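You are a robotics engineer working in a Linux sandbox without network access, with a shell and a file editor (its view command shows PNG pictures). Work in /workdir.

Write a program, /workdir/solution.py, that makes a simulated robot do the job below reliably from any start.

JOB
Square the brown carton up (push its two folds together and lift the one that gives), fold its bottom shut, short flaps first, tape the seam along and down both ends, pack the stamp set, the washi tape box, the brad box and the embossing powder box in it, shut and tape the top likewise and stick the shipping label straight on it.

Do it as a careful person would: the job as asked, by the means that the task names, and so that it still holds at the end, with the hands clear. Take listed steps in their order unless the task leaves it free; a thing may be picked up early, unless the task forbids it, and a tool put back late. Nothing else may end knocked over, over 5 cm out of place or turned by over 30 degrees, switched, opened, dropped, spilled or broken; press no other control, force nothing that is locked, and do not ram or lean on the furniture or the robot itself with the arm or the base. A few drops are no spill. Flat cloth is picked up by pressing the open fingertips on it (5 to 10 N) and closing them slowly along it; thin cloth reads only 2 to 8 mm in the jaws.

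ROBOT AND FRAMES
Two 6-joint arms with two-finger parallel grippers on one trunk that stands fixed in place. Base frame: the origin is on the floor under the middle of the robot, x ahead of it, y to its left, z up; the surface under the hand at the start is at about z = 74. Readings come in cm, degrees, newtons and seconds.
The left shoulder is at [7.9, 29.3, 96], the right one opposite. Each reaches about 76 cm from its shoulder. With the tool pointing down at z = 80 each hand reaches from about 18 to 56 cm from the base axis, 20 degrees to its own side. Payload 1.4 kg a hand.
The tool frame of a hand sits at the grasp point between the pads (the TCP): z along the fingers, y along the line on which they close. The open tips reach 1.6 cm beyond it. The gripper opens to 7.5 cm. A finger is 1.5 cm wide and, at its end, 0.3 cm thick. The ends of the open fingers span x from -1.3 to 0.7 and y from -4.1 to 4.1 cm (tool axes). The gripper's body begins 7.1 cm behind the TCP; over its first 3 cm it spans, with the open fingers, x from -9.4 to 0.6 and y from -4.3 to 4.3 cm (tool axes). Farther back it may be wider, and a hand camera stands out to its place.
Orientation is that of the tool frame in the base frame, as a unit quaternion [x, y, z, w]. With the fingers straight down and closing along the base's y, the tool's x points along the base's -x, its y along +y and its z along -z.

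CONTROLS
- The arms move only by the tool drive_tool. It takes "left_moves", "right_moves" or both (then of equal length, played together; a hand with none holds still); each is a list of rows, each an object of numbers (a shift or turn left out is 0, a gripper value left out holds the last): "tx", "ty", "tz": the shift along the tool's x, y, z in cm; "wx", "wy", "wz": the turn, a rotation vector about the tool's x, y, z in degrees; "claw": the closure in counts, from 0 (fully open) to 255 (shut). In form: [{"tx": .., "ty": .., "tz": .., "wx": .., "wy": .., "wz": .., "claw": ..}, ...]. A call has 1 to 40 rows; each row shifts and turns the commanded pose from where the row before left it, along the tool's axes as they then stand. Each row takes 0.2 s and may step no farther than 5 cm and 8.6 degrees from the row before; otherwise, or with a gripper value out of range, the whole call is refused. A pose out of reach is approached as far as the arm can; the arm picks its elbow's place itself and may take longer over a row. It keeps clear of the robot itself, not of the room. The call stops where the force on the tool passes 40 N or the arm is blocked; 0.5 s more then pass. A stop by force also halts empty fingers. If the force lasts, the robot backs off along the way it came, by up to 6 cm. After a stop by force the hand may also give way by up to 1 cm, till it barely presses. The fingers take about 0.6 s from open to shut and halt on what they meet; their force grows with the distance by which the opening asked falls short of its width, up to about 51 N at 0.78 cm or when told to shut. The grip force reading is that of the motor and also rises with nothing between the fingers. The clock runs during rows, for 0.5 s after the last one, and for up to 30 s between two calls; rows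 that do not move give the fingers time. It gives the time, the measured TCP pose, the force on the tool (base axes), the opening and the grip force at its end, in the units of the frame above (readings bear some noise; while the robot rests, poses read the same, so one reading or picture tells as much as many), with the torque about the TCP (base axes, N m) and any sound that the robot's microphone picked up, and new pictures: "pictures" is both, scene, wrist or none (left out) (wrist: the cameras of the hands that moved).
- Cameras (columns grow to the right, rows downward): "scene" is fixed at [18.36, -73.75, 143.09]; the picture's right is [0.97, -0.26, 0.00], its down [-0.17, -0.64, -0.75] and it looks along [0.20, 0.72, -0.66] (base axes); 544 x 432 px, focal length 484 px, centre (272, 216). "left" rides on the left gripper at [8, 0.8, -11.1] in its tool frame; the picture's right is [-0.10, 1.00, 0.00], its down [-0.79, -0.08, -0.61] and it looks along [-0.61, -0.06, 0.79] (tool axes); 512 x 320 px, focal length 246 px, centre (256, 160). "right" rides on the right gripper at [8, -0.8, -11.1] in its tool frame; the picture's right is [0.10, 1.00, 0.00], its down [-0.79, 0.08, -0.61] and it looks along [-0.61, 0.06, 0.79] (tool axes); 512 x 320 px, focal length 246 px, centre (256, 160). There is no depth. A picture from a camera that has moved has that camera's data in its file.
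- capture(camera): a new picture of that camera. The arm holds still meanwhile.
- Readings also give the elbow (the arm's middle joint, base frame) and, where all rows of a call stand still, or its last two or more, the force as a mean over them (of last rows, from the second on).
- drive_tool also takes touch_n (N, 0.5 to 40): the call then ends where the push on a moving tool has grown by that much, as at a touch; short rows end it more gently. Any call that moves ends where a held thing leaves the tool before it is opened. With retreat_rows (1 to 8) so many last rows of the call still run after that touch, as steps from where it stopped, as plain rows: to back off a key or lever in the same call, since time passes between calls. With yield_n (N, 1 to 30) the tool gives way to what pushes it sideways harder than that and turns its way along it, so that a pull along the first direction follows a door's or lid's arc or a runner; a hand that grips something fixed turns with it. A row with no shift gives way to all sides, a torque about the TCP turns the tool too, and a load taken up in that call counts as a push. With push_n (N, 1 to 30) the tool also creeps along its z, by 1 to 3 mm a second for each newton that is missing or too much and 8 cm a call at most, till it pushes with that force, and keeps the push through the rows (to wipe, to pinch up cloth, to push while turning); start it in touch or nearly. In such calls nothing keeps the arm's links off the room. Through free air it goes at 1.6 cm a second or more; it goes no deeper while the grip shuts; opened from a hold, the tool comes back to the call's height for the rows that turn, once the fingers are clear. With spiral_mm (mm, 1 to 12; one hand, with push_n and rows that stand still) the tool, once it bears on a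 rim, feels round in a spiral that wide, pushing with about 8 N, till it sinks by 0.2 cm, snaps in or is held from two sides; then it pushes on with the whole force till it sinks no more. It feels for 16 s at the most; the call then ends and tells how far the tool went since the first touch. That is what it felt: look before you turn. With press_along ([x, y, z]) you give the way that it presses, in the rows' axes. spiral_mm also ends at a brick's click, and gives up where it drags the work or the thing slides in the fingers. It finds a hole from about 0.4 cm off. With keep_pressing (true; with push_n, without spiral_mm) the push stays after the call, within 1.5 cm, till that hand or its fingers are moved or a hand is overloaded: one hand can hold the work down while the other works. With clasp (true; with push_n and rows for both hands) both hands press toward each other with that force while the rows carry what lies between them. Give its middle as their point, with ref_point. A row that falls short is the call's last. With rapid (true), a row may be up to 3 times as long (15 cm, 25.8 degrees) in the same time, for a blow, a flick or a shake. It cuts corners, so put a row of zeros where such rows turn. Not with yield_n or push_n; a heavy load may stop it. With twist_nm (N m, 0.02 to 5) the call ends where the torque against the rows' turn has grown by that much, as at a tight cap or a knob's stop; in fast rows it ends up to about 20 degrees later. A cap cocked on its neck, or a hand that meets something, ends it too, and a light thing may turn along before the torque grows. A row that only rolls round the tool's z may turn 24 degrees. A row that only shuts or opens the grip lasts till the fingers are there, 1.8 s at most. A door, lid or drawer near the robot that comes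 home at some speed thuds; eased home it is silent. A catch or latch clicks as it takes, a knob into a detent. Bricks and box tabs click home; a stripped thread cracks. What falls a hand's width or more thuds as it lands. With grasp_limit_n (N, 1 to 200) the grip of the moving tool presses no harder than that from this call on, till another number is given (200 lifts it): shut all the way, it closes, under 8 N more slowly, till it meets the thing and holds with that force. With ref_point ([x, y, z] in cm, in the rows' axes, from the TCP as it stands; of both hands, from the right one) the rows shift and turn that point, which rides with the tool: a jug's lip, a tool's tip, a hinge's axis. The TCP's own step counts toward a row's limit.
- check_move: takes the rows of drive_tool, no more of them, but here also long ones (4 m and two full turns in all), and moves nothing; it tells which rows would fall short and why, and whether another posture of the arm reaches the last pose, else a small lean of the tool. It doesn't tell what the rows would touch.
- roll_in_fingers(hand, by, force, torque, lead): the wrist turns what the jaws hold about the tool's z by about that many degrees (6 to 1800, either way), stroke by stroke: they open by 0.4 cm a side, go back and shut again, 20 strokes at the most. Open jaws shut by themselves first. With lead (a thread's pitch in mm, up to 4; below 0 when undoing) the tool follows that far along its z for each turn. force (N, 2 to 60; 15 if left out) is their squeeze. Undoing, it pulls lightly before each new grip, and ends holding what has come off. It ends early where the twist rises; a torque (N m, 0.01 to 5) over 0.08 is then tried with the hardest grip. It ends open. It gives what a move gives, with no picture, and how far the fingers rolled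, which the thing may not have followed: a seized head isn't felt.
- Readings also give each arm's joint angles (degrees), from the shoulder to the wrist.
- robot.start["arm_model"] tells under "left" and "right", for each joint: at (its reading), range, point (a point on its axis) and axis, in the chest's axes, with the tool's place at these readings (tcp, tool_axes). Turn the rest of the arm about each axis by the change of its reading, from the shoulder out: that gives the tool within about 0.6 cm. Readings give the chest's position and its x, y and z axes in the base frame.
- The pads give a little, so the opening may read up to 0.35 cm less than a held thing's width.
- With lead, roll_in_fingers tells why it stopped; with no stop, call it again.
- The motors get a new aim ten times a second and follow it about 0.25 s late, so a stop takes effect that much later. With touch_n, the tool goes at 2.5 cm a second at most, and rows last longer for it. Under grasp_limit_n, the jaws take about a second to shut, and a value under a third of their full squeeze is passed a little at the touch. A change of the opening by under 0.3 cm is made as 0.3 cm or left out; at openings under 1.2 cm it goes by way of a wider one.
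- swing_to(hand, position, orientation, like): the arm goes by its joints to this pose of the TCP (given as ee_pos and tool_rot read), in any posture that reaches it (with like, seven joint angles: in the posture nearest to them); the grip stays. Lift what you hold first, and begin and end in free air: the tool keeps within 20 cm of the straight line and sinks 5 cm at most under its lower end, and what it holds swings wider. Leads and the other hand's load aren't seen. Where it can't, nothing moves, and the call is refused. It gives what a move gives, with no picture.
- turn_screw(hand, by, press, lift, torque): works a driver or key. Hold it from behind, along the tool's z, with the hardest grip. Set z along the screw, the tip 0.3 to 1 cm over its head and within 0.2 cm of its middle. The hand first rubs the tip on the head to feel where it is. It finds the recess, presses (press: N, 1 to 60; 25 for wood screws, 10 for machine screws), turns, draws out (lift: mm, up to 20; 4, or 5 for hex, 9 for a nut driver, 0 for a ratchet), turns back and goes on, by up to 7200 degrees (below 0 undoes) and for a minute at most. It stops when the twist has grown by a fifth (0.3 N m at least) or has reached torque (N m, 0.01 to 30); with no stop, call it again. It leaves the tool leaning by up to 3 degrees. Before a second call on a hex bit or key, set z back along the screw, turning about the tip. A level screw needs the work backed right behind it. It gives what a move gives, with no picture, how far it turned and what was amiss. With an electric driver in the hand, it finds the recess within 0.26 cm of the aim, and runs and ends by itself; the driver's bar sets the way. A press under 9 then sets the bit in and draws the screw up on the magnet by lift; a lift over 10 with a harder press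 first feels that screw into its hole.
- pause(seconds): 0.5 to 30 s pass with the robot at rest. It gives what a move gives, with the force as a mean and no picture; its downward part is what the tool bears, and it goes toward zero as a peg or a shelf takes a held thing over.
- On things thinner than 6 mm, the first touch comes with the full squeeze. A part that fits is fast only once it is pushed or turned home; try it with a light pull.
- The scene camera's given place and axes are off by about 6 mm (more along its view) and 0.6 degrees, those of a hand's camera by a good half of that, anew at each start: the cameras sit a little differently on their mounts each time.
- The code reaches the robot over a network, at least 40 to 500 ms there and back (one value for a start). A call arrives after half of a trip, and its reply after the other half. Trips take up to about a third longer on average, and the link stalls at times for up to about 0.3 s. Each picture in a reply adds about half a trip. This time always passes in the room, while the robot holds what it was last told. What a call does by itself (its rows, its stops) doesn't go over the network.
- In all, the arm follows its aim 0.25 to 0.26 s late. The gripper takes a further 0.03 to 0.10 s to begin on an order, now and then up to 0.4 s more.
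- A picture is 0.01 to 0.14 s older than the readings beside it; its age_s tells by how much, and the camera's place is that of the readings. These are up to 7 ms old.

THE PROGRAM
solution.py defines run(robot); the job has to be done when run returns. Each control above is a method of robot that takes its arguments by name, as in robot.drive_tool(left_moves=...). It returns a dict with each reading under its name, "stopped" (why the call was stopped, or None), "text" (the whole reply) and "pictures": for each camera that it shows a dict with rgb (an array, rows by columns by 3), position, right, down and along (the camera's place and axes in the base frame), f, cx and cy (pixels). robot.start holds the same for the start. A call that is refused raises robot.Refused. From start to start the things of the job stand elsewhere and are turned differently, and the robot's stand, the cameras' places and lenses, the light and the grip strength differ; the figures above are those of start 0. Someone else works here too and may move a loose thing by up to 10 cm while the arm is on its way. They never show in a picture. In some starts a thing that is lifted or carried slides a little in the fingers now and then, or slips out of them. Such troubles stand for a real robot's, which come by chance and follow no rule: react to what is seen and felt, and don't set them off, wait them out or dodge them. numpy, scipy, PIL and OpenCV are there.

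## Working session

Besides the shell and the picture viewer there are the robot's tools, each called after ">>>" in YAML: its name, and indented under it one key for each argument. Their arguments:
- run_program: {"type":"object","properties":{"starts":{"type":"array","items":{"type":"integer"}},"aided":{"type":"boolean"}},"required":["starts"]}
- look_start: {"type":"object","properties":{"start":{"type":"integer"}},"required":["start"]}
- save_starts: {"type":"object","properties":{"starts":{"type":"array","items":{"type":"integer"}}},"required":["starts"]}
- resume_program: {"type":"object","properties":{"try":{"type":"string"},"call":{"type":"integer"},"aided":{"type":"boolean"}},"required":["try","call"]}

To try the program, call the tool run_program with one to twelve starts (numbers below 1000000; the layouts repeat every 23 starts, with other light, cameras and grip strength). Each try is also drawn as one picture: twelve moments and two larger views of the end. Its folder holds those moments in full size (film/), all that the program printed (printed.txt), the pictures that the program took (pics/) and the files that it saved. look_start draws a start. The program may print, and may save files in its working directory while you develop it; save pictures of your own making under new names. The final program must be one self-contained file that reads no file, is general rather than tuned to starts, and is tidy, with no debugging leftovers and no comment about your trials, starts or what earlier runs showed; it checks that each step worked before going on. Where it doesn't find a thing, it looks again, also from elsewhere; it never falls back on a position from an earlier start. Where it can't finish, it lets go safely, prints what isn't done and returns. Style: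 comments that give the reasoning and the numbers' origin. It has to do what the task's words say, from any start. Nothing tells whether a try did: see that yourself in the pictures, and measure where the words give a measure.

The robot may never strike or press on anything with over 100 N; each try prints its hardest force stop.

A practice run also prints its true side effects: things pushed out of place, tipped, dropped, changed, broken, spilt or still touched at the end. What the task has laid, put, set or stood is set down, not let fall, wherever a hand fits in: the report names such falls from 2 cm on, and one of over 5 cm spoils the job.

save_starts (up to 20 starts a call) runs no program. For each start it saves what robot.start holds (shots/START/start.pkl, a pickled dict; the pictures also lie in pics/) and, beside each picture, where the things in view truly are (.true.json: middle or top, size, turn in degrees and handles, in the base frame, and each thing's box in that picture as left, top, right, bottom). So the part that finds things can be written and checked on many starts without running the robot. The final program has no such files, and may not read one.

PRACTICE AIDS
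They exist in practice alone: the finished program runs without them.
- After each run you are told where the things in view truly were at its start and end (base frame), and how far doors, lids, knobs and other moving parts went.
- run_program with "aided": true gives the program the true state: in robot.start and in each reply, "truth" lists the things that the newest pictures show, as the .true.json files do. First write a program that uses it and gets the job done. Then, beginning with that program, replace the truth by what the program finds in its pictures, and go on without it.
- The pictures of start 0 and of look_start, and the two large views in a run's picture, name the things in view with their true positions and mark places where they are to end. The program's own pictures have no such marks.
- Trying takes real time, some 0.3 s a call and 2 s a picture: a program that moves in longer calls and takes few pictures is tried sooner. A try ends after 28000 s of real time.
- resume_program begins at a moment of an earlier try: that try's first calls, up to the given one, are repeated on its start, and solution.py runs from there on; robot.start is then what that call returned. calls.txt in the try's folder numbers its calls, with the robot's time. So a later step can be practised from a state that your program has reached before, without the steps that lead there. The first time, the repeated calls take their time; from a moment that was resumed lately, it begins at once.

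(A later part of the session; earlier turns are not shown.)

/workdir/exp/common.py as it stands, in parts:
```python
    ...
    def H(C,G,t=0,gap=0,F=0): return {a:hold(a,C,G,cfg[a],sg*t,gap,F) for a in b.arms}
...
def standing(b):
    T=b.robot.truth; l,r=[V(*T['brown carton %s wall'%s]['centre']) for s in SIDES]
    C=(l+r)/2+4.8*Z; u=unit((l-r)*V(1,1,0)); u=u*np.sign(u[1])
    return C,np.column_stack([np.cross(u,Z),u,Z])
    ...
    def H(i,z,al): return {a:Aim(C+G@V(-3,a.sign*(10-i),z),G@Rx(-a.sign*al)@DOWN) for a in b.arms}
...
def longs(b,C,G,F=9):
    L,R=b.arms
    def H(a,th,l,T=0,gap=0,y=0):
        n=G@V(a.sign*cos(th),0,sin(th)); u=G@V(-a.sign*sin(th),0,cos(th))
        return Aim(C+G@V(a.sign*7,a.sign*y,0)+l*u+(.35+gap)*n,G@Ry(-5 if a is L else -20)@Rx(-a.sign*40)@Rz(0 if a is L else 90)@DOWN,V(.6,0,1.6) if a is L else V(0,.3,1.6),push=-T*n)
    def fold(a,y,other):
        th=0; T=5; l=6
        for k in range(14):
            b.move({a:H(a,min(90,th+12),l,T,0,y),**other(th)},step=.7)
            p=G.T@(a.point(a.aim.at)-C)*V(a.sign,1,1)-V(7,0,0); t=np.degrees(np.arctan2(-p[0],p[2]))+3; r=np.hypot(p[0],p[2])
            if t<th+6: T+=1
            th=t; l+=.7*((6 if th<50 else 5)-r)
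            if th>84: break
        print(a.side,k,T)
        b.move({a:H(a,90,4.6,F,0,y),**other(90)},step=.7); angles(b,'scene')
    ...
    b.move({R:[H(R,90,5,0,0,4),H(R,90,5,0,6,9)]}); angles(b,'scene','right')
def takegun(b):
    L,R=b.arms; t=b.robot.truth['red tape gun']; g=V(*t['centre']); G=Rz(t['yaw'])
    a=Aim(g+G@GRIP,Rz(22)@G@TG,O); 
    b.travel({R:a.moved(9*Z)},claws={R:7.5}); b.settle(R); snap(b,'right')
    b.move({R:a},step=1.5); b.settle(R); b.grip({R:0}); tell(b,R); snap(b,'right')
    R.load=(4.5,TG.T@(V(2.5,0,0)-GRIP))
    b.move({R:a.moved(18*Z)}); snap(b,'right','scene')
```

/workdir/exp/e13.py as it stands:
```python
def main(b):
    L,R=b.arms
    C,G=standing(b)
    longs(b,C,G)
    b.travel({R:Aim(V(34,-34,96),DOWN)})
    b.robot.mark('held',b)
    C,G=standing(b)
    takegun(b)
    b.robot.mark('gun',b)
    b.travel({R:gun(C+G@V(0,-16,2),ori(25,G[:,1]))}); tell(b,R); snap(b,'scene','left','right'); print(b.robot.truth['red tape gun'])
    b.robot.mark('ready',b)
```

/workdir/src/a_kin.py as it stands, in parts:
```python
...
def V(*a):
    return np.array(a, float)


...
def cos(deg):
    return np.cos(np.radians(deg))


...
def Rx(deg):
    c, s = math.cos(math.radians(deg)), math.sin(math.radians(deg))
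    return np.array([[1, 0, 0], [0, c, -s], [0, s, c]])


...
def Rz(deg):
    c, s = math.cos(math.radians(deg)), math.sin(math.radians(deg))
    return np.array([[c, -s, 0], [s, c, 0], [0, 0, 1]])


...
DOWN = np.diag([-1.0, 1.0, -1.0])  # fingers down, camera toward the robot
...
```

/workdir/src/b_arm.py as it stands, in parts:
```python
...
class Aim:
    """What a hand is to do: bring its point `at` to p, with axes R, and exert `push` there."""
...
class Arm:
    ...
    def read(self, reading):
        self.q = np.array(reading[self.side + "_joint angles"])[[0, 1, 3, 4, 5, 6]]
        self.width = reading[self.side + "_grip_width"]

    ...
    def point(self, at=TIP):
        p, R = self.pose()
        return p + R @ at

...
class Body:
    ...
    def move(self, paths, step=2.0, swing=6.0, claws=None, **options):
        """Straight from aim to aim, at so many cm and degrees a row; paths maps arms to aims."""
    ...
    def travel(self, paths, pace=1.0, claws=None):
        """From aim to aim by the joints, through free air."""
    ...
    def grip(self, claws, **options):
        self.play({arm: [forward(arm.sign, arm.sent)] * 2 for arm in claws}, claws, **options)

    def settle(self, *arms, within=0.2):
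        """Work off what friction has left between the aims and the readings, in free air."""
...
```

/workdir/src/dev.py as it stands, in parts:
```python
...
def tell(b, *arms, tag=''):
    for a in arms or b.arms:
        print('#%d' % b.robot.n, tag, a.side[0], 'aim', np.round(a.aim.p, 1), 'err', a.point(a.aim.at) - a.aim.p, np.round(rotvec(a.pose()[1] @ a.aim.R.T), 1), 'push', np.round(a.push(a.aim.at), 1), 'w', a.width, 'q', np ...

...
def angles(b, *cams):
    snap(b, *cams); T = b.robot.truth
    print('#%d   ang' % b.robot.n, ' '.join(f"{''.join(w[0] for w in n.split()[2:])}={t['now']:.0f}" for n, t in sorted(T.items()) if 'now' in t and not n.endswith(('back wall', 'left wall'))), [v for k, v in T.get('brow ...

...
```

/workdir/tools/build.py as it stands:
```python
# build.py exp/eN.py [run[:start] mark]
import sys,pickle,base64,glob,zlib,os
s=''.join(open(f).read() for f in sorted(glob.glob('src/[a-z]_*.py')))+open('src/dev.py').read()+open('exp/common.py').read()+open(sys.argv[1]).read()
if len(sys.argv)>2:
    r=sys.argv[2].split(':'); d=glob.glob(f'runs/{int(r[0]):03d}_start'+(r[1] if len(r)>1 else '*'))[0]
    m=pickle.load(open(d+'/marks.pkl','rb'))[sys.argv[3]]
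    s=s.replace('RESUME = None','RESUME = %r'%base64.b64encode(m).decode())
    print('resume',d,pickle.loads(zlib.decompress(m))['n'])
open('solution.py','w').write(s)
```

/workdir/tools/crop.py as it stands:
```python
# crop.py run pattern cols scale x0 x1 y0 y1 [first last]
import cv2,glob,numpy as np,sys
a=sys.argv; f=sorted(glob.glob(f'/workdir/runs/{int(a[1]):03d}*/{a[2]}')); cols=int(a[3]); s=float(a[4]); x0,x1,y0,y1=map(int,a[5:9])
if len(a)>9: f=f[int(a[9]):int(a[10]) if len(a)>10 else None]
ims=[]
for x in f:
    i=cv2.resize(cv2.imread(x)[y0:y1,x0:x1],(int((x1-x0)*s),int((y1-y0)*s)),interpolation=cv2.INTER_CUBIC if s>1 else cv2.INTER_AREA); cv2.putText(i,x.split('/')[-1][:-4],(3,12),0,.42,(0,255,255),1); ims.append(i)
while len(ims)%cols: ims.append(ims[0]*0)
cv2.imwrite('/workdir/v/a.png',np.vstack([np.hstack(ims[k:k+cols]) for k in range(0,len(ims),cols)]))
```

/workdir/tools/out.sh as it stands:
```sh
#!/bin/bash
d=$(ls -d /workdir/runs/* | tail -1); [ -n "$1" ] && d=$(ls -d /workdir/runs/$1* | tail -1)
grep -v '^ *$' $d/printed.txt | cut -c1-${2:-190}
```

>>> resume_program:
  try: "037_start13"
  call: 79
  aided: true

```text
start 13: the program ran to its end; ended at 240 s after 46 calls; force stops 0; side effects: order box left bottom is still touched; tape gun is still touched; order box back bottom is still touched; order box front bottom is still touched; picture: runs/045_start13/film.png
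truly, at the start (base frame, cm): brown carton middle [36.8, -6.3, 74.2], turned -91.0 degrees; stamp set middle [31.6, 10.8, 75.5], turned -42.0 degrees; brown carton inside top [32.6, -6.2, 81.3], turned -91.0 degrees; washi tape box middle [28.4, 20.3, 75.9], turned 1.0 degrees; brad box middle [46.5, 8.0, 75.2], turned 86.0 degrees; embossing powder box middle [46.3, 18.0, 75.7], turned 12.0 degrees; shipping label middle [56.2, 17.2, 81.5], turned -87.0 degrees; brown carton left bottom flap middle [28.9, -3.1, 74.8], turned to 0.0 degrees (shut 90.0, open 0.0); brown carton front bottom flap middle [28.4, -6.1, 74.2], turned to 0.0 degrees (shut 90.0, open 0.0); brown carton back bottom flap middle [28.1, -20.1, 75.1], turned to 0.0 degrees (shut 90.0, open 0.0); brown carton left wall middle [36.9, -3.3, 74.8], turned to 2.0 degrees (shut 90.0, open 0.0); brown carton right bottom flap middle [28.4, -23.1, 74.4], turned to -0.0 degrees (shut 90.0, open 0.0); brown carton back wall middle [36.5, -20.3, 75.1], turned to 178.0 degrees (shut 90.0, open 0.0); brown carton right wall middle [36.4, -23.3, 74.4], turned to 2.0 degrees (shut 90.0, open 0.0); brown carton left top flap middle [44.9, -3.5, 74.8], turned to 0.0 degrees (shut 90.0, open 0.0); brown carton front top flap middle [45.2, -6.5, 74.2], turned to 0.0 degrees (shut 90.0, open 0.0)
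truly, at the end (base frame, cm): brown carton middle [33.1, -11.2, 86.1], turned -77.0 degrees; stamp set middle [31.6, 10.8, 75.5], turned -42.0 degrees; washi tape box middle [28.4, 20.3, 75.9], turned 1.0 degrees; shipping label middle [56.2, 17.2, 81.5], turned -87.0 degrees; brown carton left bottom flap middle [38.3, -1.8, 87.3], turned to 147.4 degrees (shut 90.0, open 0.0); brown carton left wall middle [37.9, 0.0, 85.9], turned to 87.2 degrees (shut 90.0, open 0.0); red tape gun middle [47.6, -35.1, 104.7], turned 105.0 degrees; brown carton front bottom flap middle [32.8, -11.0, 94.5], turned to -4.0 degrees (shut 90.0, open 0.0); brown carton back bottom flap middle [44.4, -9.1, 93.1], turned to 53.4 degrees (shut 90.0, open 0.0); brown carton left top flap middle [38.0, -0.3, 77.9], turned to 1.2 degrees (shut 90.0, open 0.0); brown carton back wall middle [47.3, -8.6, 86.2], turned to 92.8 degrees (shut 90.0, open 0.0); brown carton front top flap middle [33.3, -11.4, 77.8], turned to 1.3 degrees (shut 90.0, open 0.0); brown carton right bottom flap middle [41.8, -16.2, 90.2], turned to 98.4 degrees (shut 90.0, open 0.0); brown carton right wall middle [42.5, -19.8, 86.4], turned to 87.2 degrees (shut 90.0, open 0.0); brown carton right top flap middle [42.5, -20.0, 78.4], turned to -0.0 degrees (shut 90.0, open 0.0); label feeder middle [58.8, 17.3, 77.7], turned -87.0 degrees
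truly, parts that move: brown carton left bottom flap turns from 90 (shut) to 0 (open) degrees: 0 at the start, 0 to 147.4 on the way, 147.4 at the end; brown carton front bottom flap turns from 90 (shut) to 0 (open) degrees: 0 at the start, -10 to 9.4 on the way, -4 at the end; brown carton back bottom flap turns from 90 (shut) to 0 (open) degrees: 0 at the start, -1.4 to 90.6 on the way, 53.4 at the end; brown carton left wall turns from 90 (shut) to 0 (open) degrees: 2 at the start, 2 to 88.8 on the way, 87.2 at the end; brown carton right bottom flap turns from 90 (shut) to 0 (open) degrees: -0 at the start, -0 to 98.7 on the way, 98.4 at the end; brown carton back wall turns from 90 (shut) to 0 (open) degrees: 178 at the start, 91.2 to 178 on the way, 92.8 at the end; brown carton right wall turns from 90 (shut) to 0 (open) degrees: 2 at the start, 2 to 88.8 on the way, 87.2 at the end; brown carton left top flap turns from 90 (shut) to 0 (open) degrees: 0 at the start, 0 to 1.3 on the way, 1.2 at the end
w=87 [[32.4, -11.7, 85.9], -80.0, 90]
#107  l aim [36.1 -4.8 91. ] err [-1.41  1.75 -3.08] [5.3 4.5 0.6] push [-0.2  1.5 -7.3] w 3.53 q [ 43  22  98  33  61 -39]
#107  r aim [ 33.3 -14.7  91. ] err [-0.98 -1.11 -1.19] [-3.3  2.6 -1.4] push [-0.2  1.1 -5.8] w 0.0 q [ 17  -8 133  32  61 -71]
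#108   ang bbf=53 btf=9 fbf=-4 ftf=1 lbf=145 ltf=1 rbf=98 rtf=-0 rw=88 [[32.8, -11.7, 85.9], -79.0, 90]
#111   ang bbf=53 btf=9 fbf=-4 ftf=2 lbf=147 ltf=1 rbf=98 rtf=-0 rw=87 [[33.2, -11.3, 86.1], -76.0, 90]
MARK held 112 t 220.6
#117  r aim [ 37.  -44.6  76.5] err [ 0.46 -0.15  0.18] [-0.5 -1.2 -0.3] push [-1.8  0.   1.2] w 2.18 q [-37  32 124  20  73 110]
MARK gun 121 t 233.3
#122  r aim [ 44.1 -25.4  93. ] err [ 0.04 -0.    0.18] [-0.2 -0.5  0.1] push [-0.1  0.1 -0.1] w 2.18 q [-22   0 105  16  49   6]
{'name': 'red tape gun', 'centre': [47.6, -35.1, 104.7], 'size': [30.7, 12.5, 5.8], 'yaw': 105.0, 'tilt': 89, 'foot_top_z': [88.1, 121.3], 'handles': [[48.2, -37.3, 113.9]]}
MARK ready 125 t 239.2
```

```bash
cd /workdir && tools/out.sh 045 130 | head -12; python tools/crop.py 45 'pics/*scene.png' 4 1 150 450 60 380
```

```text
left 6 6
#92   ang bbf=91 btf=4 fbf=2 ftf=1 lbf=100 ltf=1 rbf=99 rtf=-0 rw=87 [[29.4, -10.5, 85.9], -88.0, 90]
right 4 5
#102   ang bbf=91 btf=9 fbf=-3 ftf=-0 lbf=100 ltf=1 rbf=99 rtf=-0 rw=87 [[32.2, -11.7, 85.9], -79.0, 90]
#105   ang bbf=53 btf=9 fbf=-3 ftf=-2 lbf=100 ltf=1 rbf=99 rtf=-0 rw=87 [[32.4, -11.7, 85.9], -80.0, 90]
#107  l aim [36.1 -4.8 91. ] err [-1.41  1.75 -3.08] [5.3 4.5 0.6] push [-0.2  1.5 -7.3] w 3.53 q [ 43  22  98  33  61 -39]
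#107  r aim [ 33.3 -14.7  91. ] err [-0.98 -1.11 -1.19] [-3.3  2.6 -1.4] push [-0.2  1.1 -5.8] w 0.0 q [ 17  -8 133  32  61 -71]
#108   ang bbf=53 btf=9 fbf=-4 ftf=1 lbf=145 ltf=1 rbf=98 rtf=-0 rw=88 [[32.8, -11.7, 85.9], -79.0, 90]
#111   ang bbf=53 btf=9 fbf=-4 ftf=2 lbf=147 ltf=1 rbf=98 rtf=-0 rw=87 [[33.2, -11.3, 86.1], -76.0, 90]
MARK held 112 t 220.6
#117  r aim [ 37.  -44.6  76.5] err [ 0.46 -0.15  0.18] [-0.5 -1.2 -0.3] push [-1.8  0.   1.2] w 2.18 q [-37  32 124  20  73 110]
MARK gun 121 t 233.3
```

View /workdir/v/a.png

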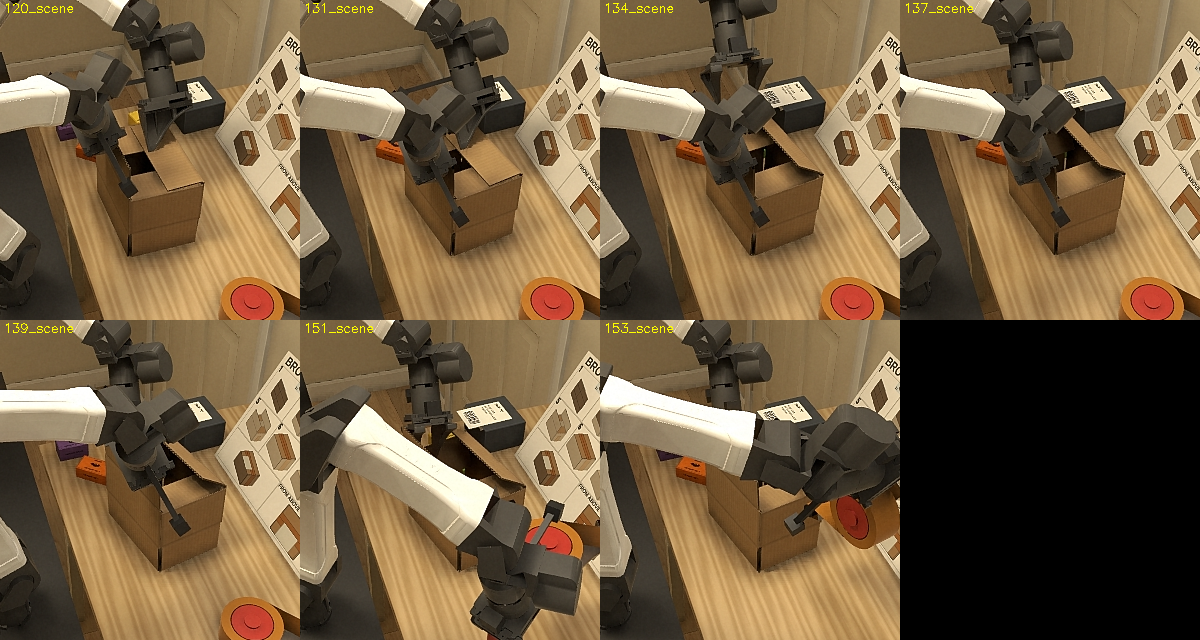

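```bash
cd /workdir && python - <<'E'
s=open('exp/common.py').read()
i,j=s.index('    def fold(a,y,other):'),s.index('def takegun')
s=s[:i]+'''    def polar(a):
        p=G.T@(a.point(a.aim.at)-C)*V(a.sign,1,1)-V(7,0,0); return np.degrees(np.arctan2(-p[0],p[2]))+3,np.hypot(p[0],p[2])
    def fold(arms,th,end,other):
        th={a:th for a in arms}; T={a:4.5 for a in arms}; l={a:6 for a in arms}
        for k in range(14):
            low=min(th.values())
            b.move({**{a:H(a,min(90,low+12),l[a],T[a]) for a in arms},**other(low)},step=.7)
            for a in arms:
                t,r=polar(a)
                if t<low+6: T[a]+=1
                th[a]=t; l[a]+=.7*((6 if t<50 else 5)-r)
            if min(th.values())>end: break
        print(k,list(T.values()),np.round(list(th.values())),end=' '); angles(b,'scene')
    b.travel({a:H(a,0,10,0,2.5,10) for a in b.arms})
    b.move({L:[H(L,0,9,0,2.5,4),H(L,0,6,0,2)],R:[H(R,0,9,0,2.5,4),H(R,0,3.5,0,2)]}); b.settle(L,R)
    b.move({L:H(L,0,6),R:H(R,0,3.5)},step=1)
    fold([L],0,42,lambda th:{R:H(R,3,3.5,4*cos(th))})
    b.move({L:[H(L,22,6,0,.5),H(L,22,3.3,0,.7)],R:[H(R,0,3.5,0,.7),H(R,0,6,0,.7)]},step=1); b.settle(L,R)
    b.move({L:H(L,24,3.3),R:H(R,0,6)},step=1)
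    fold([R],0,42,lambda th:{L:H(L,30,3.3,4.5*cos(th))})
    b.move({L:[H(L,24,3.3,0,.7),H(L,24,6,0,.7)],R:[H(R,22,6,0,.7)]*2},step=1); b.settle(L,R)
    fold([L,R],24,82,lambda th:{})
    b.move({a:H(a,90,4.8,7) for a in b.arms},step=.7); tell(b); angles(b,'scene')
    def S(z,F=0): return Aim(C+G@V(0,6,.35+z),G@Rx(-40)@Rz(-90)@DOWN,V(.6,0,1.6),push=-F*Z)
    b.move({a:[H(a,90,4.8,3),H(a,70,5,2),H(a,45,5,0,1),H(a,20,8,0,0,7)] for a in b.arms},step=1); angles(b,'scene')
    b.travel({R:Aim(V(34,-34,96),DOWN)}); C,G=standing(b)
    b.move({L:S(6.5)},claws={L:7}); b.settle(L)
    b.move({L:[S(3,3),S(0,9),S(0,F+5)]},step=.8); b.grip({L:3.5}); tell(b,L); angles(b,'scene','left')
'''+s[j:]
open('exp/common.py','w').write(s)
E
sed -i '/b.travel({R:Aim(V(34,-34,96),DOWN)})/d' exp/e13.py
python tools/build.py exp/e13.py 37 shorts && python tools/dry.py 13 | grep '!!\|MARK\|apart\|Error' | cut -c1-200
```

```text
resume runs/037_start13 79
MARK held 114 t 167.2
MARK gun 128 t 167.2
MARK ready 132 t 167.2
```

>>> resume_program:
  try: "037_start13"
  call: 79
  aided: true

```text
start 13: the program ran to its end; ended at 249 s after 55 calls; force stops 0; side effects: order box back is still touched; order box left bottom is still touched; tape gun is still touched; order box back bottom is still touched; picture: runs/046_start13/film.png
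truly, at the start (base frame, cm): brown carton middle [36.8, -6.3, 74.2], turned -91.0 degrees; stamp set middle [31.6, 10.8, 75.5], turned -42.0 degrees; brown carton inside top [32.6, -6.2, 81.3], turned -91.0 degrees; washi tape box middle [28.4, 20.3, 75.9], turned 1.0 degrees; brad box middle [46.5, 8.0, 75.2], turned 86.0 degrees; embossing powder box middle [46.3, 18.0, 75.7], turned 12.0 degrees; shipping label middle [56.2, 17.2, 81.5], turned -87.0 degrees; brown carton left bottom flap middle [28.9, -3.1, 74.8], turned to 0.0 degrees (shut 90.0, open 0.0); brown carton front bottom flap middle [28.4, -6.1, 74.2], turned to 0.0 degrees (shut 90.0, open 0.0); brown carton back bottom flap middle [28.1, -20.1, 75.1], turned to 0.0 degrees (shut 90.0, open 0.0); brown carton left wall middle [36.9, -3.3, 74.8], turned to 2.0 degrees (shut 90.0, open 0.0); brown carton right bottom flap middle [28.4, -23.1, 74.4], turned to -0.0 degrees (shut 90.0, open 0.0); brown carton back wall middle [36.5, -20.3, 75.1], turned to 178.0 degrees (shut 90.0, open 0.0); brown carton right wall middle [36.4, -23.3, 74.4], turned to 2.0 degrees (shut 90.0, open 0.0); brown carton left top flap middle [44.9, -3.5, 74.8], turned to 0.0 degrees (shut 90.0, open 0.0); brown carton front top flap middle [45.2, -6.5, 74.2], turned to 0.0 degrees (shut 90.0, open 0.0)
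truly, at the end (base frame, cm): brown carton middle [31.7, -13.5, 86.2], turned -64.0 degrees; stamp set middle [31.6, 10.8, 75.5], turned -42.0 degrees; brown carton inside top [38.1, -10.3, 90.4], turned -64.0 degrees; washi tape box middle [28.4, 20.3, 75.9], turned 1.0 degrees; shipping label middle [56.2, 17.2, 81.5], turned -87.0 degrees; brown carton left bottom flap middle [34.9, -3.7, 87.8], turned to 135.7 degrees (shut 90.0, open 0.0); brown carton left wall middle [33.9, -1.5, 85.9], turned to 87.2 degrees (shut 90.0, open 0.0); red tape gun middle [50.2, -33.8, 104.3], turned 119.0 degrees; brown carton back wall middle [44.9, -7.9, 86.2], turned to 92.8 degrees (shut 90.0, open 0.0); brown carton back bottom flap middle [43.6, -8.2, 94.3], turned to 23.1 degrees (shut 90.0, open 0.0); brown carton left top flap middle [34.0, -1.8, 77.9], turned to 1.1 degrees (shut 90.0, open 0.0); brown carton back top flap middle [45.2, -8.1, 77.8], turned to -2.7 degrees (shut 90.0, open 0.0); brown carton right bottom flap middle [41.3, -16.5, 90.3], turned to 98.5 degrees (shut 90.0, open 0.0); brown carton front bottom flap middle [31.5, -13.3, 94.6], turned to -1.0 degrees (shut 90.0, open 0.0); brown carton right wall middle [42.7, -19.9, 86.5], turned to 87.2 degrees (shut 90.0, open 0.0); brown carton front top flap middle [31.9, -13.7, 77.8], turned to 1.3 degrees (shut 90.0, open 0.0)
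truly, parts that move: brown carton left bottom flap turns from 90 (shut) to 0 (open) degrees: 0 at the start, 0 to 135.7 on the way, 135.7 at the end; brown carton front bottom flap turns from 90 (shut) to 0 (open) degrees: 0 at the start, -2.6 to 14.6 on the way, -1 at the end; brown carton back bottom flap turns from 90 (shut) to 0 (open) degrees: 0 at the start, -1.4 to 71.1 on the way, 23.1 at the end; brown carton left wall turns from 90 (shut) to 0 (open) degrees: 2 at the start, 2 to 88.8 on the way, 87.2 at the end; brown carton right bottom flap turns from 90 (shut) to 0 (open) degrees: -0 at the start, -0 to 98.7 on the way, 98.5 at the end; brown carton back wall turns from 90 (shut) to 0 (open) degrees: 178 at the start, 91.2 to 178 on the way, 92.8 at the end; brown carton right wall turns from 90 (shut) to 0 (open) degrees: 2 at the start, 2 to 88.8 on the way, 87.2 at the end; brown carton left top flap turns from 90 (shut) to 0 (open) degrees: 0 at the start, 0 to 1.3 on the way, 1.1 at the end
-1.2] push [-0.6 -0.6  1.4] w 0.0 q [ 25  -3 132  29  64 -63]
#109   ang bbf=71 btf=3 fbf=-3 ftf=0 lbf=100 ltf=1 rbf=99 rtf=-0 rw=87 [[36.9, -11.6, 86.8], -82.0, 95]
#111   ang bbf=38 btf=3 fbf=-1 ftf=0 lbf=100 ltf=1 rbf=99 rtf=-0 rw=87 [[35.1, -11.9, 85.9], -82.0, 90]
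#118  l aim [41.5 -5.4 91. ] err [-1.    3.22 -3.53] [8.3 3.2 1.9] push [-1.7 -1.  -7.1] w 3.59 q [ 40  28  89  34  68 -34]
#120   ang bbf=23 btf=-3 fbf=-1 ftf=1 lbf=136 ltf=1 rbf=98 rtf=-0 rw=87 [[31.7, -13.5, 86.2], -64.0, 90]
MARK held 120 t 226.8
#126  r aim [ 37.  -44.6  76.5] err [ 0.03 -0.21 -0.2 ] [-0.6 -0.2 -0.1] push [-0.8  0.5  1. ] w 2.18 q [-37  33 124  21  74 110]
MARK gun 130 t 241.5
#131  r aim [ 45.2 -25.1  93. ] err [-0.09  0.07  0.3 ] [-0.1 -0.3  0.1] push [ 0.2  0.2 -0.2] w 2.18 q [-21  12  89  25  39  -1]
{'name': 'red tape gun', 'centre': [50.2, -33.8, 104.3], 'size': [30.7, 12.5, 5.8], 'yaw': 119.0, 'tilt': 89, 'foot_top_z': [87.7, 121.0], 'handles': [[51.5, -35.8, 113.6]]}
MARK ready 134 t 247.6
```

```bash
cd /workdir && tools/out.sh 046 130 | head -12; python tools/crop.py 46 'pics/*scene.png' 4 1 150 450 60 380
```

```text
5 [6.5] [66.] #92   ang bbf=64 btf=2 fbf=6 ftf=1 lbf=100 ltf=1 rbf=99 rtf=-0 rw=87 [[28.9, -10.5, 85.9], -87.0, 90]
4 [4.5] [53.] #101   ang bbf=67 btf=12 fbf=3 ftf=1 lbf=100 ltf=1 rbf=99 rtf=-0 rw=87 [[32.6, -11.1, 87.8], -87.0, 99]
2 [4.5, 4.5] [ 95. 103.] #107   ang bbf=62 btf=3 fbf=1 ftf=0 lbf=100 ltf=1 rbf=99 rtf=-0 rw=87 [[36.5, -11.6, 87.3], -82.0, 96]
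#108  l aim [ 38.  -10.9  91. ] err [-0.23  0.84 -1.9 ] [3.2 0.5 0. ] push [-0.2  0.6 -3.4] w 0.0 q [40 35 83 29 64 45]
#108  r aim [ 33.7 -10.7  91. ] err [-2.5  -1.79 -3.23] [-4.9  7.  -1.2] push [-0.6 -0.6  1.4] w 0.0 q [ 25  -3 132  29  64 -63]
#109   ang bbf=71 btf=3 fbf=-3 ftf=0 lbf=100 ltf=1 rbf=99 rtf=-0 rw=87 [[36.9, -11.6, 86.8], -82.0, 95]
#111   ang bbf=38 btf=3 fbf=-1 ftf=0 lbf=100 ltf=1 rbf=99 rtf=-0 rw=87 [[35.1, -11.9, 85.9], -82.0, 90]
#118  l aim [41.5 -5.4 91. ] err [-1.    3.22 -3.53] [8.3 3.2 1.9] push [-1.7 -1.  -7.1] w 3.59 q [ 40  28  89  34  68 -34]
#120   ang bbf=23 btf=-3 fbf=-1 ftf=1 lbf=136 ltf=1 rbf=98 rtf=-0 rw=87 [[31.7, -13.5, 86.2], -64.0, 90]
MARK held 120 t 226.8
#126  r aim [ 37.  -44.6  76.5] err [ 0.03 -0.21 -0.2 ] [-0.6 -0.2 -0.1] push [-0.8  0.5  1. ] w 2.18 q [-37  33 124  21  74 110]
MARK gun 130 t 241.5
```

View /workdir/v/a.png

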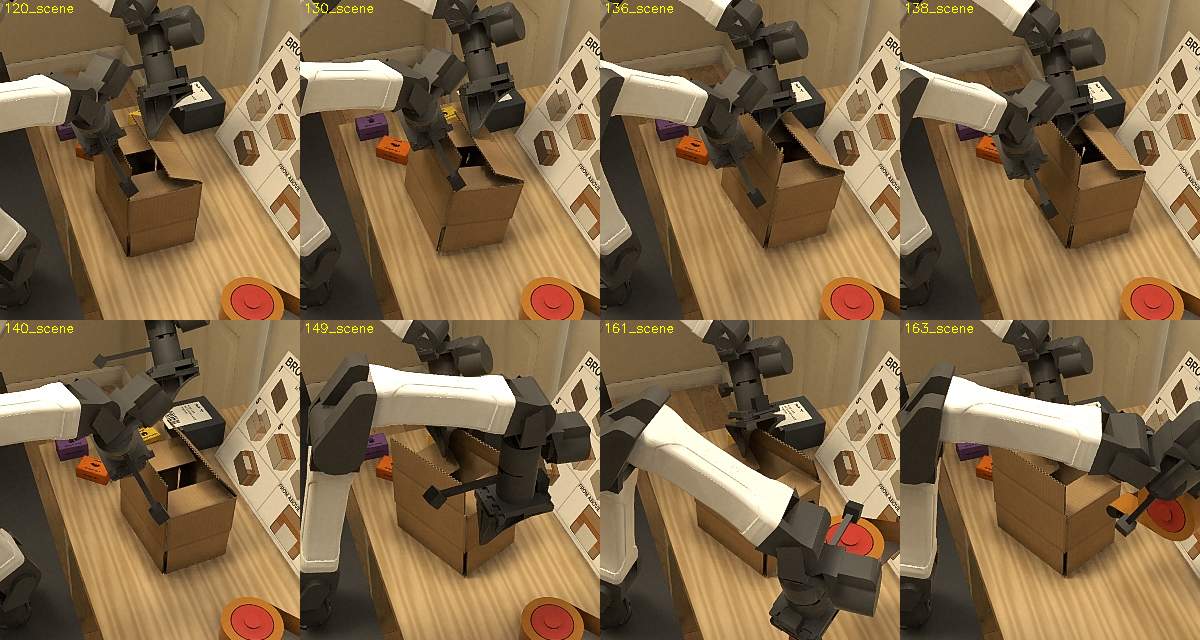

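```bash
cd /workdir && python - <<'E'
s=open('exp/common.py').read()
s=s.replace("def H(a,th,l,T=0,gap=0,y=0):","def H(a,th,l,T=0,gap=0,y=0,N=0):").replace("V(0,.3,1.6),push=-T*n)","V(0,.3,1.6),push=-T*n-N*u)")
i,j=s.index('    def fold(arms,th'),s.index("    b.move({a:H(a,90,4.8,7)")
s=s[:i]+'''    b.travel({a:H(a,0,10,0,2.5,10) for a in b.arms})
    b.move({a:[H(a,0,9,0,2.5,4),H(a,0,6.2,0,2)] for a in b.arms}); b.settle(L,R)
    b.move({a:H(a,0,6.2) for a in b.arms},step=1)
    b.move({a:H(a,6,6.2,2.5) for a in b.arms},step=.7)
    th=6; T=4; l={a:6.2 for a in b.arms}
    for k in range(16):
        b.move({a:H(a,min(90,th+10),l[a],T,N=2*cos(th)) for a in b.arms},step=.7)
        P=np.array([polar(a) for a in b.arms]); t=P[:,0].mean()
        print('T',T,P.round(1).ravel(),end=' '); angles(b,'left')
        if t<th+5: T+=.7
        for a,r in zip(b.arms,P[:,1]): l[a]+=.7*((6 if t<50 else 5)-r)
        th=t
        if th>82: break
'''+s[j:]
open('exp/common.py','w').write(s)
E
python tools/build.py exp/e13.py 37 shorts && python tools/dry.py 13 | grep '!!\|MARK\|apart\|Error' | cut -c1-200
```

```text
resume runs/037_start13 79
MARK held 102 t 167.2
MARK gun 116 t 167.2
MARK ready 120 t 167.2
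```

>>> resume_program:
  try: "037_start13"
  call: 79
  aided: true

```text
start 13: the program ran to its end; ended at 231 s after 49 calls; force stops 0; side effects: order box left bottom is still touched; picture: runs/047_start13/film.png
truly, at the start (base frame, cm): brown carton middle [36.8, -6.3, 74.2], turned -91.0 degrees; stamp set middle [31.6, 10.8, 75.5], turned -42.0 degrees; brown carton inside top [32.6, -6.2, 81.3], turned -91.0 degrees; washi tape box middle [28.4, 20.3, 75.9], turned 1.0 degrees; brad box middle [46.5, 8.0, 75.2], turned 86.0 degrees; embossing powder box middle [46.3, 18.0, 75.7], turned 12.0 degrees; shipping label middle [56.2, 17.2, 81.5], turned -87.0 degrees; brown carton left bottom flap middle [28.9, -3.1, 74.8], turned to 0.0 degrees (shut 90.0, open 0.0); brown carton front bottom flap middle [28.4, -6.1, 74.2], turned to 0.0 degrees (shut 90.0, open 0.0); brown carton back bottom flap middle [28.1, -20.1, 75.1], turned to 0.0 degrees (shut 90.0, open 0.0); brown carton left wall middle [36.9, -3.3, 74.8], turned to 2.0 degrees (shut 90.0, open 0.0); brown carton right bottom flap middle [28.4, -23.1, 74.4], turned to -0.0 degrees (shut 90.0, open 0.0); brown carton back wall middle [36.5, -20.3, 75.1], turned to 178.0 degrees (shut 90.0, open 0.0); brown carton right wall middle [36.4, -23.3, 74.4], turned to 2.0 degrees (shut 90.0, open 0.0); brown carton left top flap middle [44.9, -3.5, 74.8], turned to 0.0 degrees (shut 90.0, open 0.0); brown carton front top flap middle [45.2, -6.5, 74.2], turned to 0.0 degrees (shut 90.0, open 0.0)
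truly, at the end (base frame, cm): brown carton middle [35.8, -11.8, 85.9], turned -74.0 degrees; brown carton inside top [42.7, -9.8, 90.1], turned -74.0 degrees; embossing powder box middle [46.3, 18.0, 75.7], turned 12.0 degrees; shipping label middle [56.2, 17.2, 81.5], turned -87.0 degrees; brown carton left bottom flap middle [40.9, -3.0, 88.7], turned to 116.8 degrees (shut 90.0, open 0.0); brown carton left wall middle [40.0, 0.1, 85.9], turned to 90.6 degrees (shut 90.0, open 0.0); brown carton front bottom flap middle [36.8, -11.5, 94.1], turned to 16.6 degrees (shut 90.0, open 0.0); brown carton back bottom flap middle [48.6, -8.0, 94.1], turned to 17.7 degrees (shut 90.0, open 0.0); red tape gun middle [41.0, -40.1, 76.9], turned 35.0 degrees; brown carton back wall middle [49.6, -7.7, 85.9], turned to 89.4 degrees (shut 90.0, open 0.0); brown carton right bottom flap middle [44.5, -16.1, 89.8], turned to 98.3 degrees (shut 90.0, open 0.0); brown carton right wall middle [45.5, -19.5, 85.9], turned to 90.6 degrees (shut 90.0, open 0.0); brown carton right top flap middle [45.5, -19.5, 77.9], turned to -0.0 degrees (shut 90.0, open 0.0); folded purple t-shirt middle [34.1, -71.4, 75.0], turned -91.0 degrees; folded purple t-shirt middle [33.5, -71.9, 77.0], turned -89.0 degrees; label feeder middle [58.8, 17.3, 77.7], turned -87.0 degrees
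truly, parts that move: brown carton left bottom flap turns from 90 (shut) to 0 (open) degrees: 0 at the start, 0 to 125.3 on the way, 116.8 at the end; brown carton front bottom flap turns from 90 (shut) to 0 (open) degrees: 0 at the start, -1.4 to 36 on the way, 16.6 at the end; brown carton back bottom flap turns from 90 (shut) to 0 (open) degrees: 0 at the start, -1.4 to 42.7 on the way, 17.7 at the end; brown carton left wall turns from 90 (shut) to 0 (open) degrees: 2 at the start, 2 to 91.5 on the way, 90.6 at the end; brown carton right bottom flap turns from 90 (shut) to 0 (open) degrees: -0 at the start, -0 to 98.7 on the way, 98.3 at the end; brown carton back wall turns from 90 (shut) to 0 (open) degrees: 178 at the start, 88.5 to 178 on the way, 89.4 at the end; brown carton right wall turns from 90 (shut) to 0 (open) degrees: 2 at the start, 2 to 91.5 on the way, 90.6 at the end; brown carton left top flap turns from 90 (shut) to 0 (open) degrees: 0 at the start, 0 to 1.3 on the way, 1.3 at the end
7, -11.9, 85.9], -76.0, 90]
MARK held 115 t 214.1
#123  r aim [ 37.  -44.6  76.5] err [ 0.09 -0.17  0.01] [-0.4 -0.5 -0.2] push [-0.5  0.4  0. ] w 2.18 q [-37  33 124  21  73 110]
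   >>#125 ['stopped in row 5 (right hand): the held thing left the tool; the commanded pose is now the measured one']
 in run
    main(b)
    ~~~~^^^
  File "solution.py", line 580, in main
    takegun(b)
    ~~~~~~~^^^
  File "solution.py", line 573, in takegun
    b.move({R:a.moved(18*Z)}); snap(b,'right','scene')
    ~~~~~~^^^^^^^^^^^^^^^^^^^
  File "solution.py", line 317, in move
    self.send(commands, claws, **options)
    ~~~~~~~~~^^^^^^^^^^^^^^^^^^^^^^^^^^^^
  File "solution.py", line 280, in send
    self.play(poses, claws, **options)
    ~~~~~~~~~^^^^^^^^^^^^^^^^^^^^^^^^^
  File "solution.py", line 301, in play
    raise Stopped(reply["stopped"] or "a pose is out of reach")
<run_path>.Stopped: stopped in row 5 (right hand): the held thing left the tool; the commanded pose is now the measured one
```

```bash
cd /workdir && tools/out.sh 047 160 | sed 's/ lbf.*rw=/ rw=/' | head -18
```

```text
T 4 [7.5 5.  9.5 5.5] #88   ang bbf=11 btf=0 fbf=14 ftf=1 rw=87 [[29.1, -10.5, 85.9], -90.0, 90]
T 4.7 [11.2  5.  10.7  5.5] #90   ang bbf=13 btf=0 fbf=14 ftf=1 rw=87 [[29.1, -10.5, 85.9], -90.0, 90]
T 5.4 [17.   5.  13.4  5.5] #92   ang bbf=14 btf=0 fbf=20 ftf=1 rw=87 [[28.8, -10.9, 85.9], -87.0, 90]
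T 6.1000000000000005 [24.5  6.2 18.6  5.4] #94   ang bbf=22 btf=0 fbf=25 ftf=1 rw=87 [[28.8, -11.1, 85.9], -86.0, 90]
T 6.1000000000000005 [33.   6.4 23.8  5.4] #96   ang bbf=31 btf=1 fbf=29 ftf=0 rw=87 [[28.9, -11.2, 85.9], -86.0, 90]
T 6.1000000000000005 [43.7  6.3 32.3  5.4] #98   ang bbf=43 btf=2 fbf=36 ftf=-0 rw=87 [[29.1, -11.2, 85.9], -86.0, 90]
T 6.1000000000000005 [70.1  7.5 54.1  6.9] #100   ang bbf=24 btf=2 fbf=16 ftf=-0 rw=87 [[34.3, -11.1, 85.9], -83.0, 90]
T 6.1000000000000005 [82.3  5.6 91.8  5.5] #102   ang bbf=30 btf=2 fbf=9 ftf=-1 rw=87 [[35.9, -11.2, 86.0], -83.0, 91]
#103  l aim [ 38.  -10.9  91. ] err [1.2  1.02 0.13] [ 2.  -3.6  1.3] push [-1.7 -2.1 -6.1] w 0.0 q [40 33 83 28 65 45]
#103  r aim [ 33.7 -10.7  91. ] err [-2.5  -1.67 -3.04] [-4.7  7.  -1.5] push [-0.3 -0.5  0.9] w 0.0 q [ 25  -4 132  29  65 -63]
#104   ang bbf=32 btf=2 fbf=6 ftf=-1 rw=87 [[37.0, -11.0, 86.9], -83.0, 95]
#106   ang bbf=23 btf=2 fbf=12 ftf=-1 rw=87 [[35.0, -11.4, 85.9], -84.0, 90]
#113  l aim [41.5 -4.9 91. ] err [-1.65  1.98 -2.7 ] [5.3 4.3 1.2] push [-0.3  0.4 -8.9] w 3.44 q [ 39  28  90  33  64 -34]
#115   ang bbf=18 btf=1 fbf=25 ftf=6 rw=90 [[35.7, -11.9, 85.9], -76.0, 90]
MARK held 115 t 214.1
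#123  r aim [ 37.  -44.6  76.5] err [ 0.09 -0.17  0.01] [-0.4 -0.5 -0.2] push [-0.5  0.4  0. ] w 2.18 q [-37  33 124  21  73 110]
   >>#125 ['stopped in row 5 (right hand): the held thing left the tool; the commanded pose is now the measured one']
 in run
```

```bash
cd /workdir && python - <<'E'
s=open('exp/common.py').read()
s=s.replace("b.move({a:H(a,6,6.2,2.5) for a in b.arms},step=.7)","b.move({a:H(a,6,6.2,3.5) for a in b.arms},step=.7)")
s=s.replace("th=6; T=4; l={a:6.2 for a in b.arms}","th=6; T=5")
s=s.replace("H(a,min(90,th+10),l[a],T,N=2*cos(th))","H(a,min(90,th+10),5.8 if th<35 else 5.3,T,N=.7*cos(th))")
s=s.replace("        for a,r in zip(b.arms,P[:,1]): l[a]+=.7*((6 if t<50 else 5)-r)\n","")
s=s.replace("print('T',T,","print('T %.1f'%T,")
open('exp/common.py','w').write(s)
E
python tools/build.py exp/e13.py 37 shorts && python tools/dry.py 13 | grep '!!\|MARK\|apart\|Error' | cut -c1-200
```

```text
resume runs/037_start13 79
MARK held 102 t 167.2
MARK gun 116 t 167.2
MARK ready 120 t 167.2
```

>>> resume_program:
  try: "037_start13"
  call: 79
  aided: true

```text
start 13: the program ran to its end; ended at 239 s after 60 calls; force stops 0; side effects: order box back bottom is still touched; order box front bottom is still touched; tape gun is still touched; picture: runs/048_start13/film.png
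truly, at the start (base frame, cm): brown carton middle [36.8, -6.3, 74.2], turned -91.0 degrees; stamp set middle [31.6, 10.8, 75.5], turned -42.0 degrees; brown carton inside top [32.6, -6.2, 81.3], turned -91.0 degrees; washi tape box middle [28.4, 20.3, 75.9], turned 1.0 degrees; brad box middle [46.5, 8.0, 75.2], turned 86.0 degrees; embossing powder box middle [46.3, 18.0, 75.7], turned 12.0 degrees; shipping label middle [56.2, 17.2, 81.5], turned -87.0 degrees; brown carton left bottom flap middle [28.9, -3.1, 74.8], turned to 0.0 degrees (shut 90.0, open 0.0); brown carton front bottom flap middle [28.4, -6.1, 74.2], turned to 0.0 degrees (shut 90.0, open 0.0); brown carton back bottom flap middle [28.1, -20.1, 75.1], turned to 0.0 degrees (shut 90.0, open 0.0); brown carton left wall middle [36.9, -3.3, 74.8], turned to 2.0 degrees (shut 90.0, open 0.0); brown carton right bottom flap middle [28.4, -23.1, 74.4], turned to -0.0 degrees (shut 90.0, open 0.0); brown carton back wall middle [36.5, -20.3, 75.1], turned to 178.0 degrees (shut 90.0, open 0.0); brown carton right wall middle [36.4, -23.3, 74.4], turned to 2.0 degrees (shut 90.0, open 0.0); brown carton left top flap middle [44.9, -3.5, 74.8], turned to 0.0 degrees (shut 90.0, open 0.0); brown carton front top flap middle [45.2, -6.5, 74.2], turned to 0.0 degrees (shut 90.0, open 0.0)
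truly, at the end (base frame, cm): brown carton middle [28.1, -10.7, 85.9], turned -88.0 degrees; brown carton inside top [35.2, -10.4, 90.1], turned -88.0 degrees; shipping label middle [56.2, 17.2, 81.5], turned -87.0 degrees; brown carton left bottom flap middle [34.9, -4.1, 89.7], turned to 99.8 degrees (shut 90.0, open 0.0); brown carton left wall middle [34.9, -0.6, 85.9], turned to 87.2 degrees (shut 90.0, open 0.0); brown carton back bottom flap middle [38.9, -11.0, 90.9], turned to 87.4 degrees (shut 90.0, open 0.0); red tape gun middle [37.4, -36.7, 104.5], turned 91.0 degrees; brown carton front bottom flap middle [31.6, -10.6, 90.7], turned to 90.4 degrees (shut 90.0, open 0.0); brown carton back wall middle [42.4, -10.9, 85.9], turned to 92.8 degrees (shut 90.0, open 0.0); brown carton right bottom flap middle [35.6, -17.4, 89.8], turned to 98.7 degrees (shut 90.0, open 0.0); brown carton right wall middle [35.6, -21.0, 85.9], turned to 87.2 degrees (shut 90.0, open 0.0); brown carton front top flap middle [28.3, -10.7, 77.5], turned to 3.9 degrees (shut 90.0, open 0.0); brown carton right top flap middle [35.5, -21.0, 77.9], turned to -0.0 degrees (shut 90.0, open 0.0); label feeder middle [58.8, 17.3, 77.7], turned -87.0 degrees; carton leaflet middle [70.8, -12.6, 87.3], turned -89.0 degrees
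truly, parts that move: brown carton left bottom flap turns from 90 (shut) to 0 (open) degrees: 0 at the start, 0 to 99.9 on the way, 99.8 at the end; brown carton front bottom flap turns from 90 (shut) to 0 (open) degrees: 0 at the start, -1.4 to 90.6 on the way, 90.4 at the end; brown carton back bottom flap turns from 90 (shut) to 0 (open) degrees: 0 at the start, -1.4 to 87.4 on the way, 87.4 at the end; brown carton left wall turns from 90 (shut) to 0 (open) degrees: 2 at the start, 2 to 88.8 on the way, 87.2 at the end; brown carton right bottom flap turns from 90 (shut) to 0 (open) degrees: -0 at the start, -0 to 98.7 on the way, 98.7 at the end; brown carton back wall turns from 90 (shut) to 0 (open) degrees: 178 at the start, 91.2 to 178 on the way, 92.8 at the end; brown carton right wall turns from 90 (shut) to 0 (open) degrees: 2 at the start, 2 to 88.8 on the way, 87.2 at the end; brown carton left top flap turns from 90 (shut) to 0 (open) degrees: 0 at the start, 0 to 1.3 on the way, 1.3 at the end
] push [ 0.1 -0.4 -6.6] w 0.0 q [ 25  -5 130  25  62 -64]
#116   ang bbf=69 btf=-1 fbf=91 ftf=3 lbf=100 ltf=1 rbf=99 rtf=-0 rw=87 [[28.8, -10.6, 85.9], -89.0, 90]
#118   ang bbf=37 btf=-1 fbf=52 ftf=3 lbf=100 ltf=1 rbf=99 rtf=-0 rw=87 [[28.8, -10.6, 85.9], -89.0, 90]
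#124  l aim [35.9 -4.9 91. ] err [ 0.64  0.53 -0.69] [ 1.6 -2.1  0.4] push [ -1.8   1.1 -10.6] w 3.57 q [ 44  19  99  27  64 -37]
#126   ang bbf=85 btf=-2 fbf=89 ftf=4 lbf=100 ltf=1 rbf=99 rtf=-0 rw=87 [[28.1, -10.7, 85.9], -88.0, 90]
MARK held 126 t 218.9
#131  r aim [ 37.  -44.6  76.5] err [ 0.19 -0.24  0.14] [-0.3 -1.1 -0.2] push [-0.2  0.8 -1.5] w 2.18 q [-37  32 124  21  73 110]
MARK gun 135 t 232.3
#136  r aim [ 35.8 -26.8  92.7] err [0.22 0.07 0.4 ] [-0.2 -0.9  0. ] push [-0.6 -0.3 -0.1] w 2.18 q [-31 -24 124  19  52   8]
{'name': 'red tape gun', 'centre': [37.4, -36.7, 104.5], 'size': [30.7, 12.5, 5.8], 'yaw': 91.0, 'tilt': 90, 'foot_top_z': [87.9, 121.1], 'handles': [[37.4, -38.9, 113.8]]}
MARK ready 139 t 238.0
```

```bash
cd /workdir && tools/out.sh 048 160 | sed 's/ lbf.*rw=/ rw=/' | head -18
```

```text
T 5.0 [12.5  5.6 14.5  5.6] #88   ang bbf=14 btf=0 fbf=18 ftf=1 rw=87 [[29.1, -10.6, 85.9], -89.0, 90]
T 5.0 [13.7  5.5 21.2  5.6] #90   ang bbf=15 btf=0 fbf=26 ftf=1 rw=87 [[29.1, -10.6, 85.9], -89.0, 90]
T 5.7 [20.6  5.5 26.6  5.5] #92   ang bbf=21 btf=0 fbf=31 ftf=1 rw=87 [[29.1, -10.6, 85.9], -89.0, 90]
T 5.7 [28.1  5.4 32.7  5.5] #94   ang bbf=28 btf=0 fbf=36 ftf=1 rw=87 [[29.1, -10.6, 85.9], -89.0, 90]
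T 5.7 [33.6  5.1 39.6  5.3] #96   ang bbf=33 btf=0 fbf=44 ftf=1 rw=87 [[29.1, -10.6, 85.9], -89.0, 90]
T 5.7 [38.4  4.6 46.9  5.1] #98   ang bbf=37 btf=-1 fbf=51 ftf=2 rw=87 [[29.0, -10.6, 85.9], -89.0, 90]
T 5.7 [40.2  4.4 54.   5. ] #100   ang bbf=38 btf=-2 fbf=59 ftf=3 rw=87 [[28.8, -10.6, 85.9], -89.0, 90]
T 6.4 [46.6  4.3 61.8  4.8] #102   ang bbf=42 btf=-2 fbf=66 ftf=3 rw=87 [[28.8, -10.6, 85.9], -89.0, 90]
T 6.4 [52.1  4.  69.2  4.7] #104   ang bbf=47 btf=-3 fbf=73 ftf=4 rw=87 [[28.7, -10.6, 85.9], -89.0, 90]
T 6.4 [53.5  3.9 77.1  4.6] #106   ang bbf=48 btf=-3 fbf=80 ftf=4 rw=87 [[28.6, -10.6, 85.9], -89.0, 90]
T 7.1 [63.1  3.6 83.4  4.5] #108   ang bbf=55 btf=-4 fbf=86 ftf=5 rw=87 [[28.5, -10.6, 85.9], -89.0, 90]
T 7.1 [64.1  3.2 89.7  4.5] #110   ang bbf=56 btf=-4 fbf=91 ftf=5 rw=87 [[28.5, -10.6, 85.9], -89.0, 90]
T 7.8 [68.6  3.1 90.7  4.5] #112   ang bbf=60 btf=-3 fbf=91 ftf=5 rw=87 [[28.6, -10.6, 85.9], -89.0, 90]
T 8.5 [78.2  2.9 91.1  4.6] #114   ang bbf=69 btf=-2 fbf=91 ftf=3 rw=87 [[28.8, -10.6, 85.9], -89.0, 90]
#115  l aim [ 38.  -10.9  91. ] err [2.07 0.08 0.52] [-0.8 -3.6  2.2] push [-2.5 -0.9 -8.1] w 0.0 q [39 34 82 25 64 46]
#115  r aim [ 33.7 -10.7  91. ] err [-0.27  0.05 -0.18] [0.  0.6 0.3] push [ 0.1 -0.4 -6.6] w 0.0 q [ 25  -5 130  25  62 -64]
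#116   ang bbf=69 btf=-1 fbf=91 ftf=3 rw=87 [[28.8, -10.6, 85.9], -89.0, 90]
#118   ang bbf=37 btf=-1 fbf=52 ftf=3 rw=87 [[28.8, -10.6, 85.9], -89.0, 90]
```

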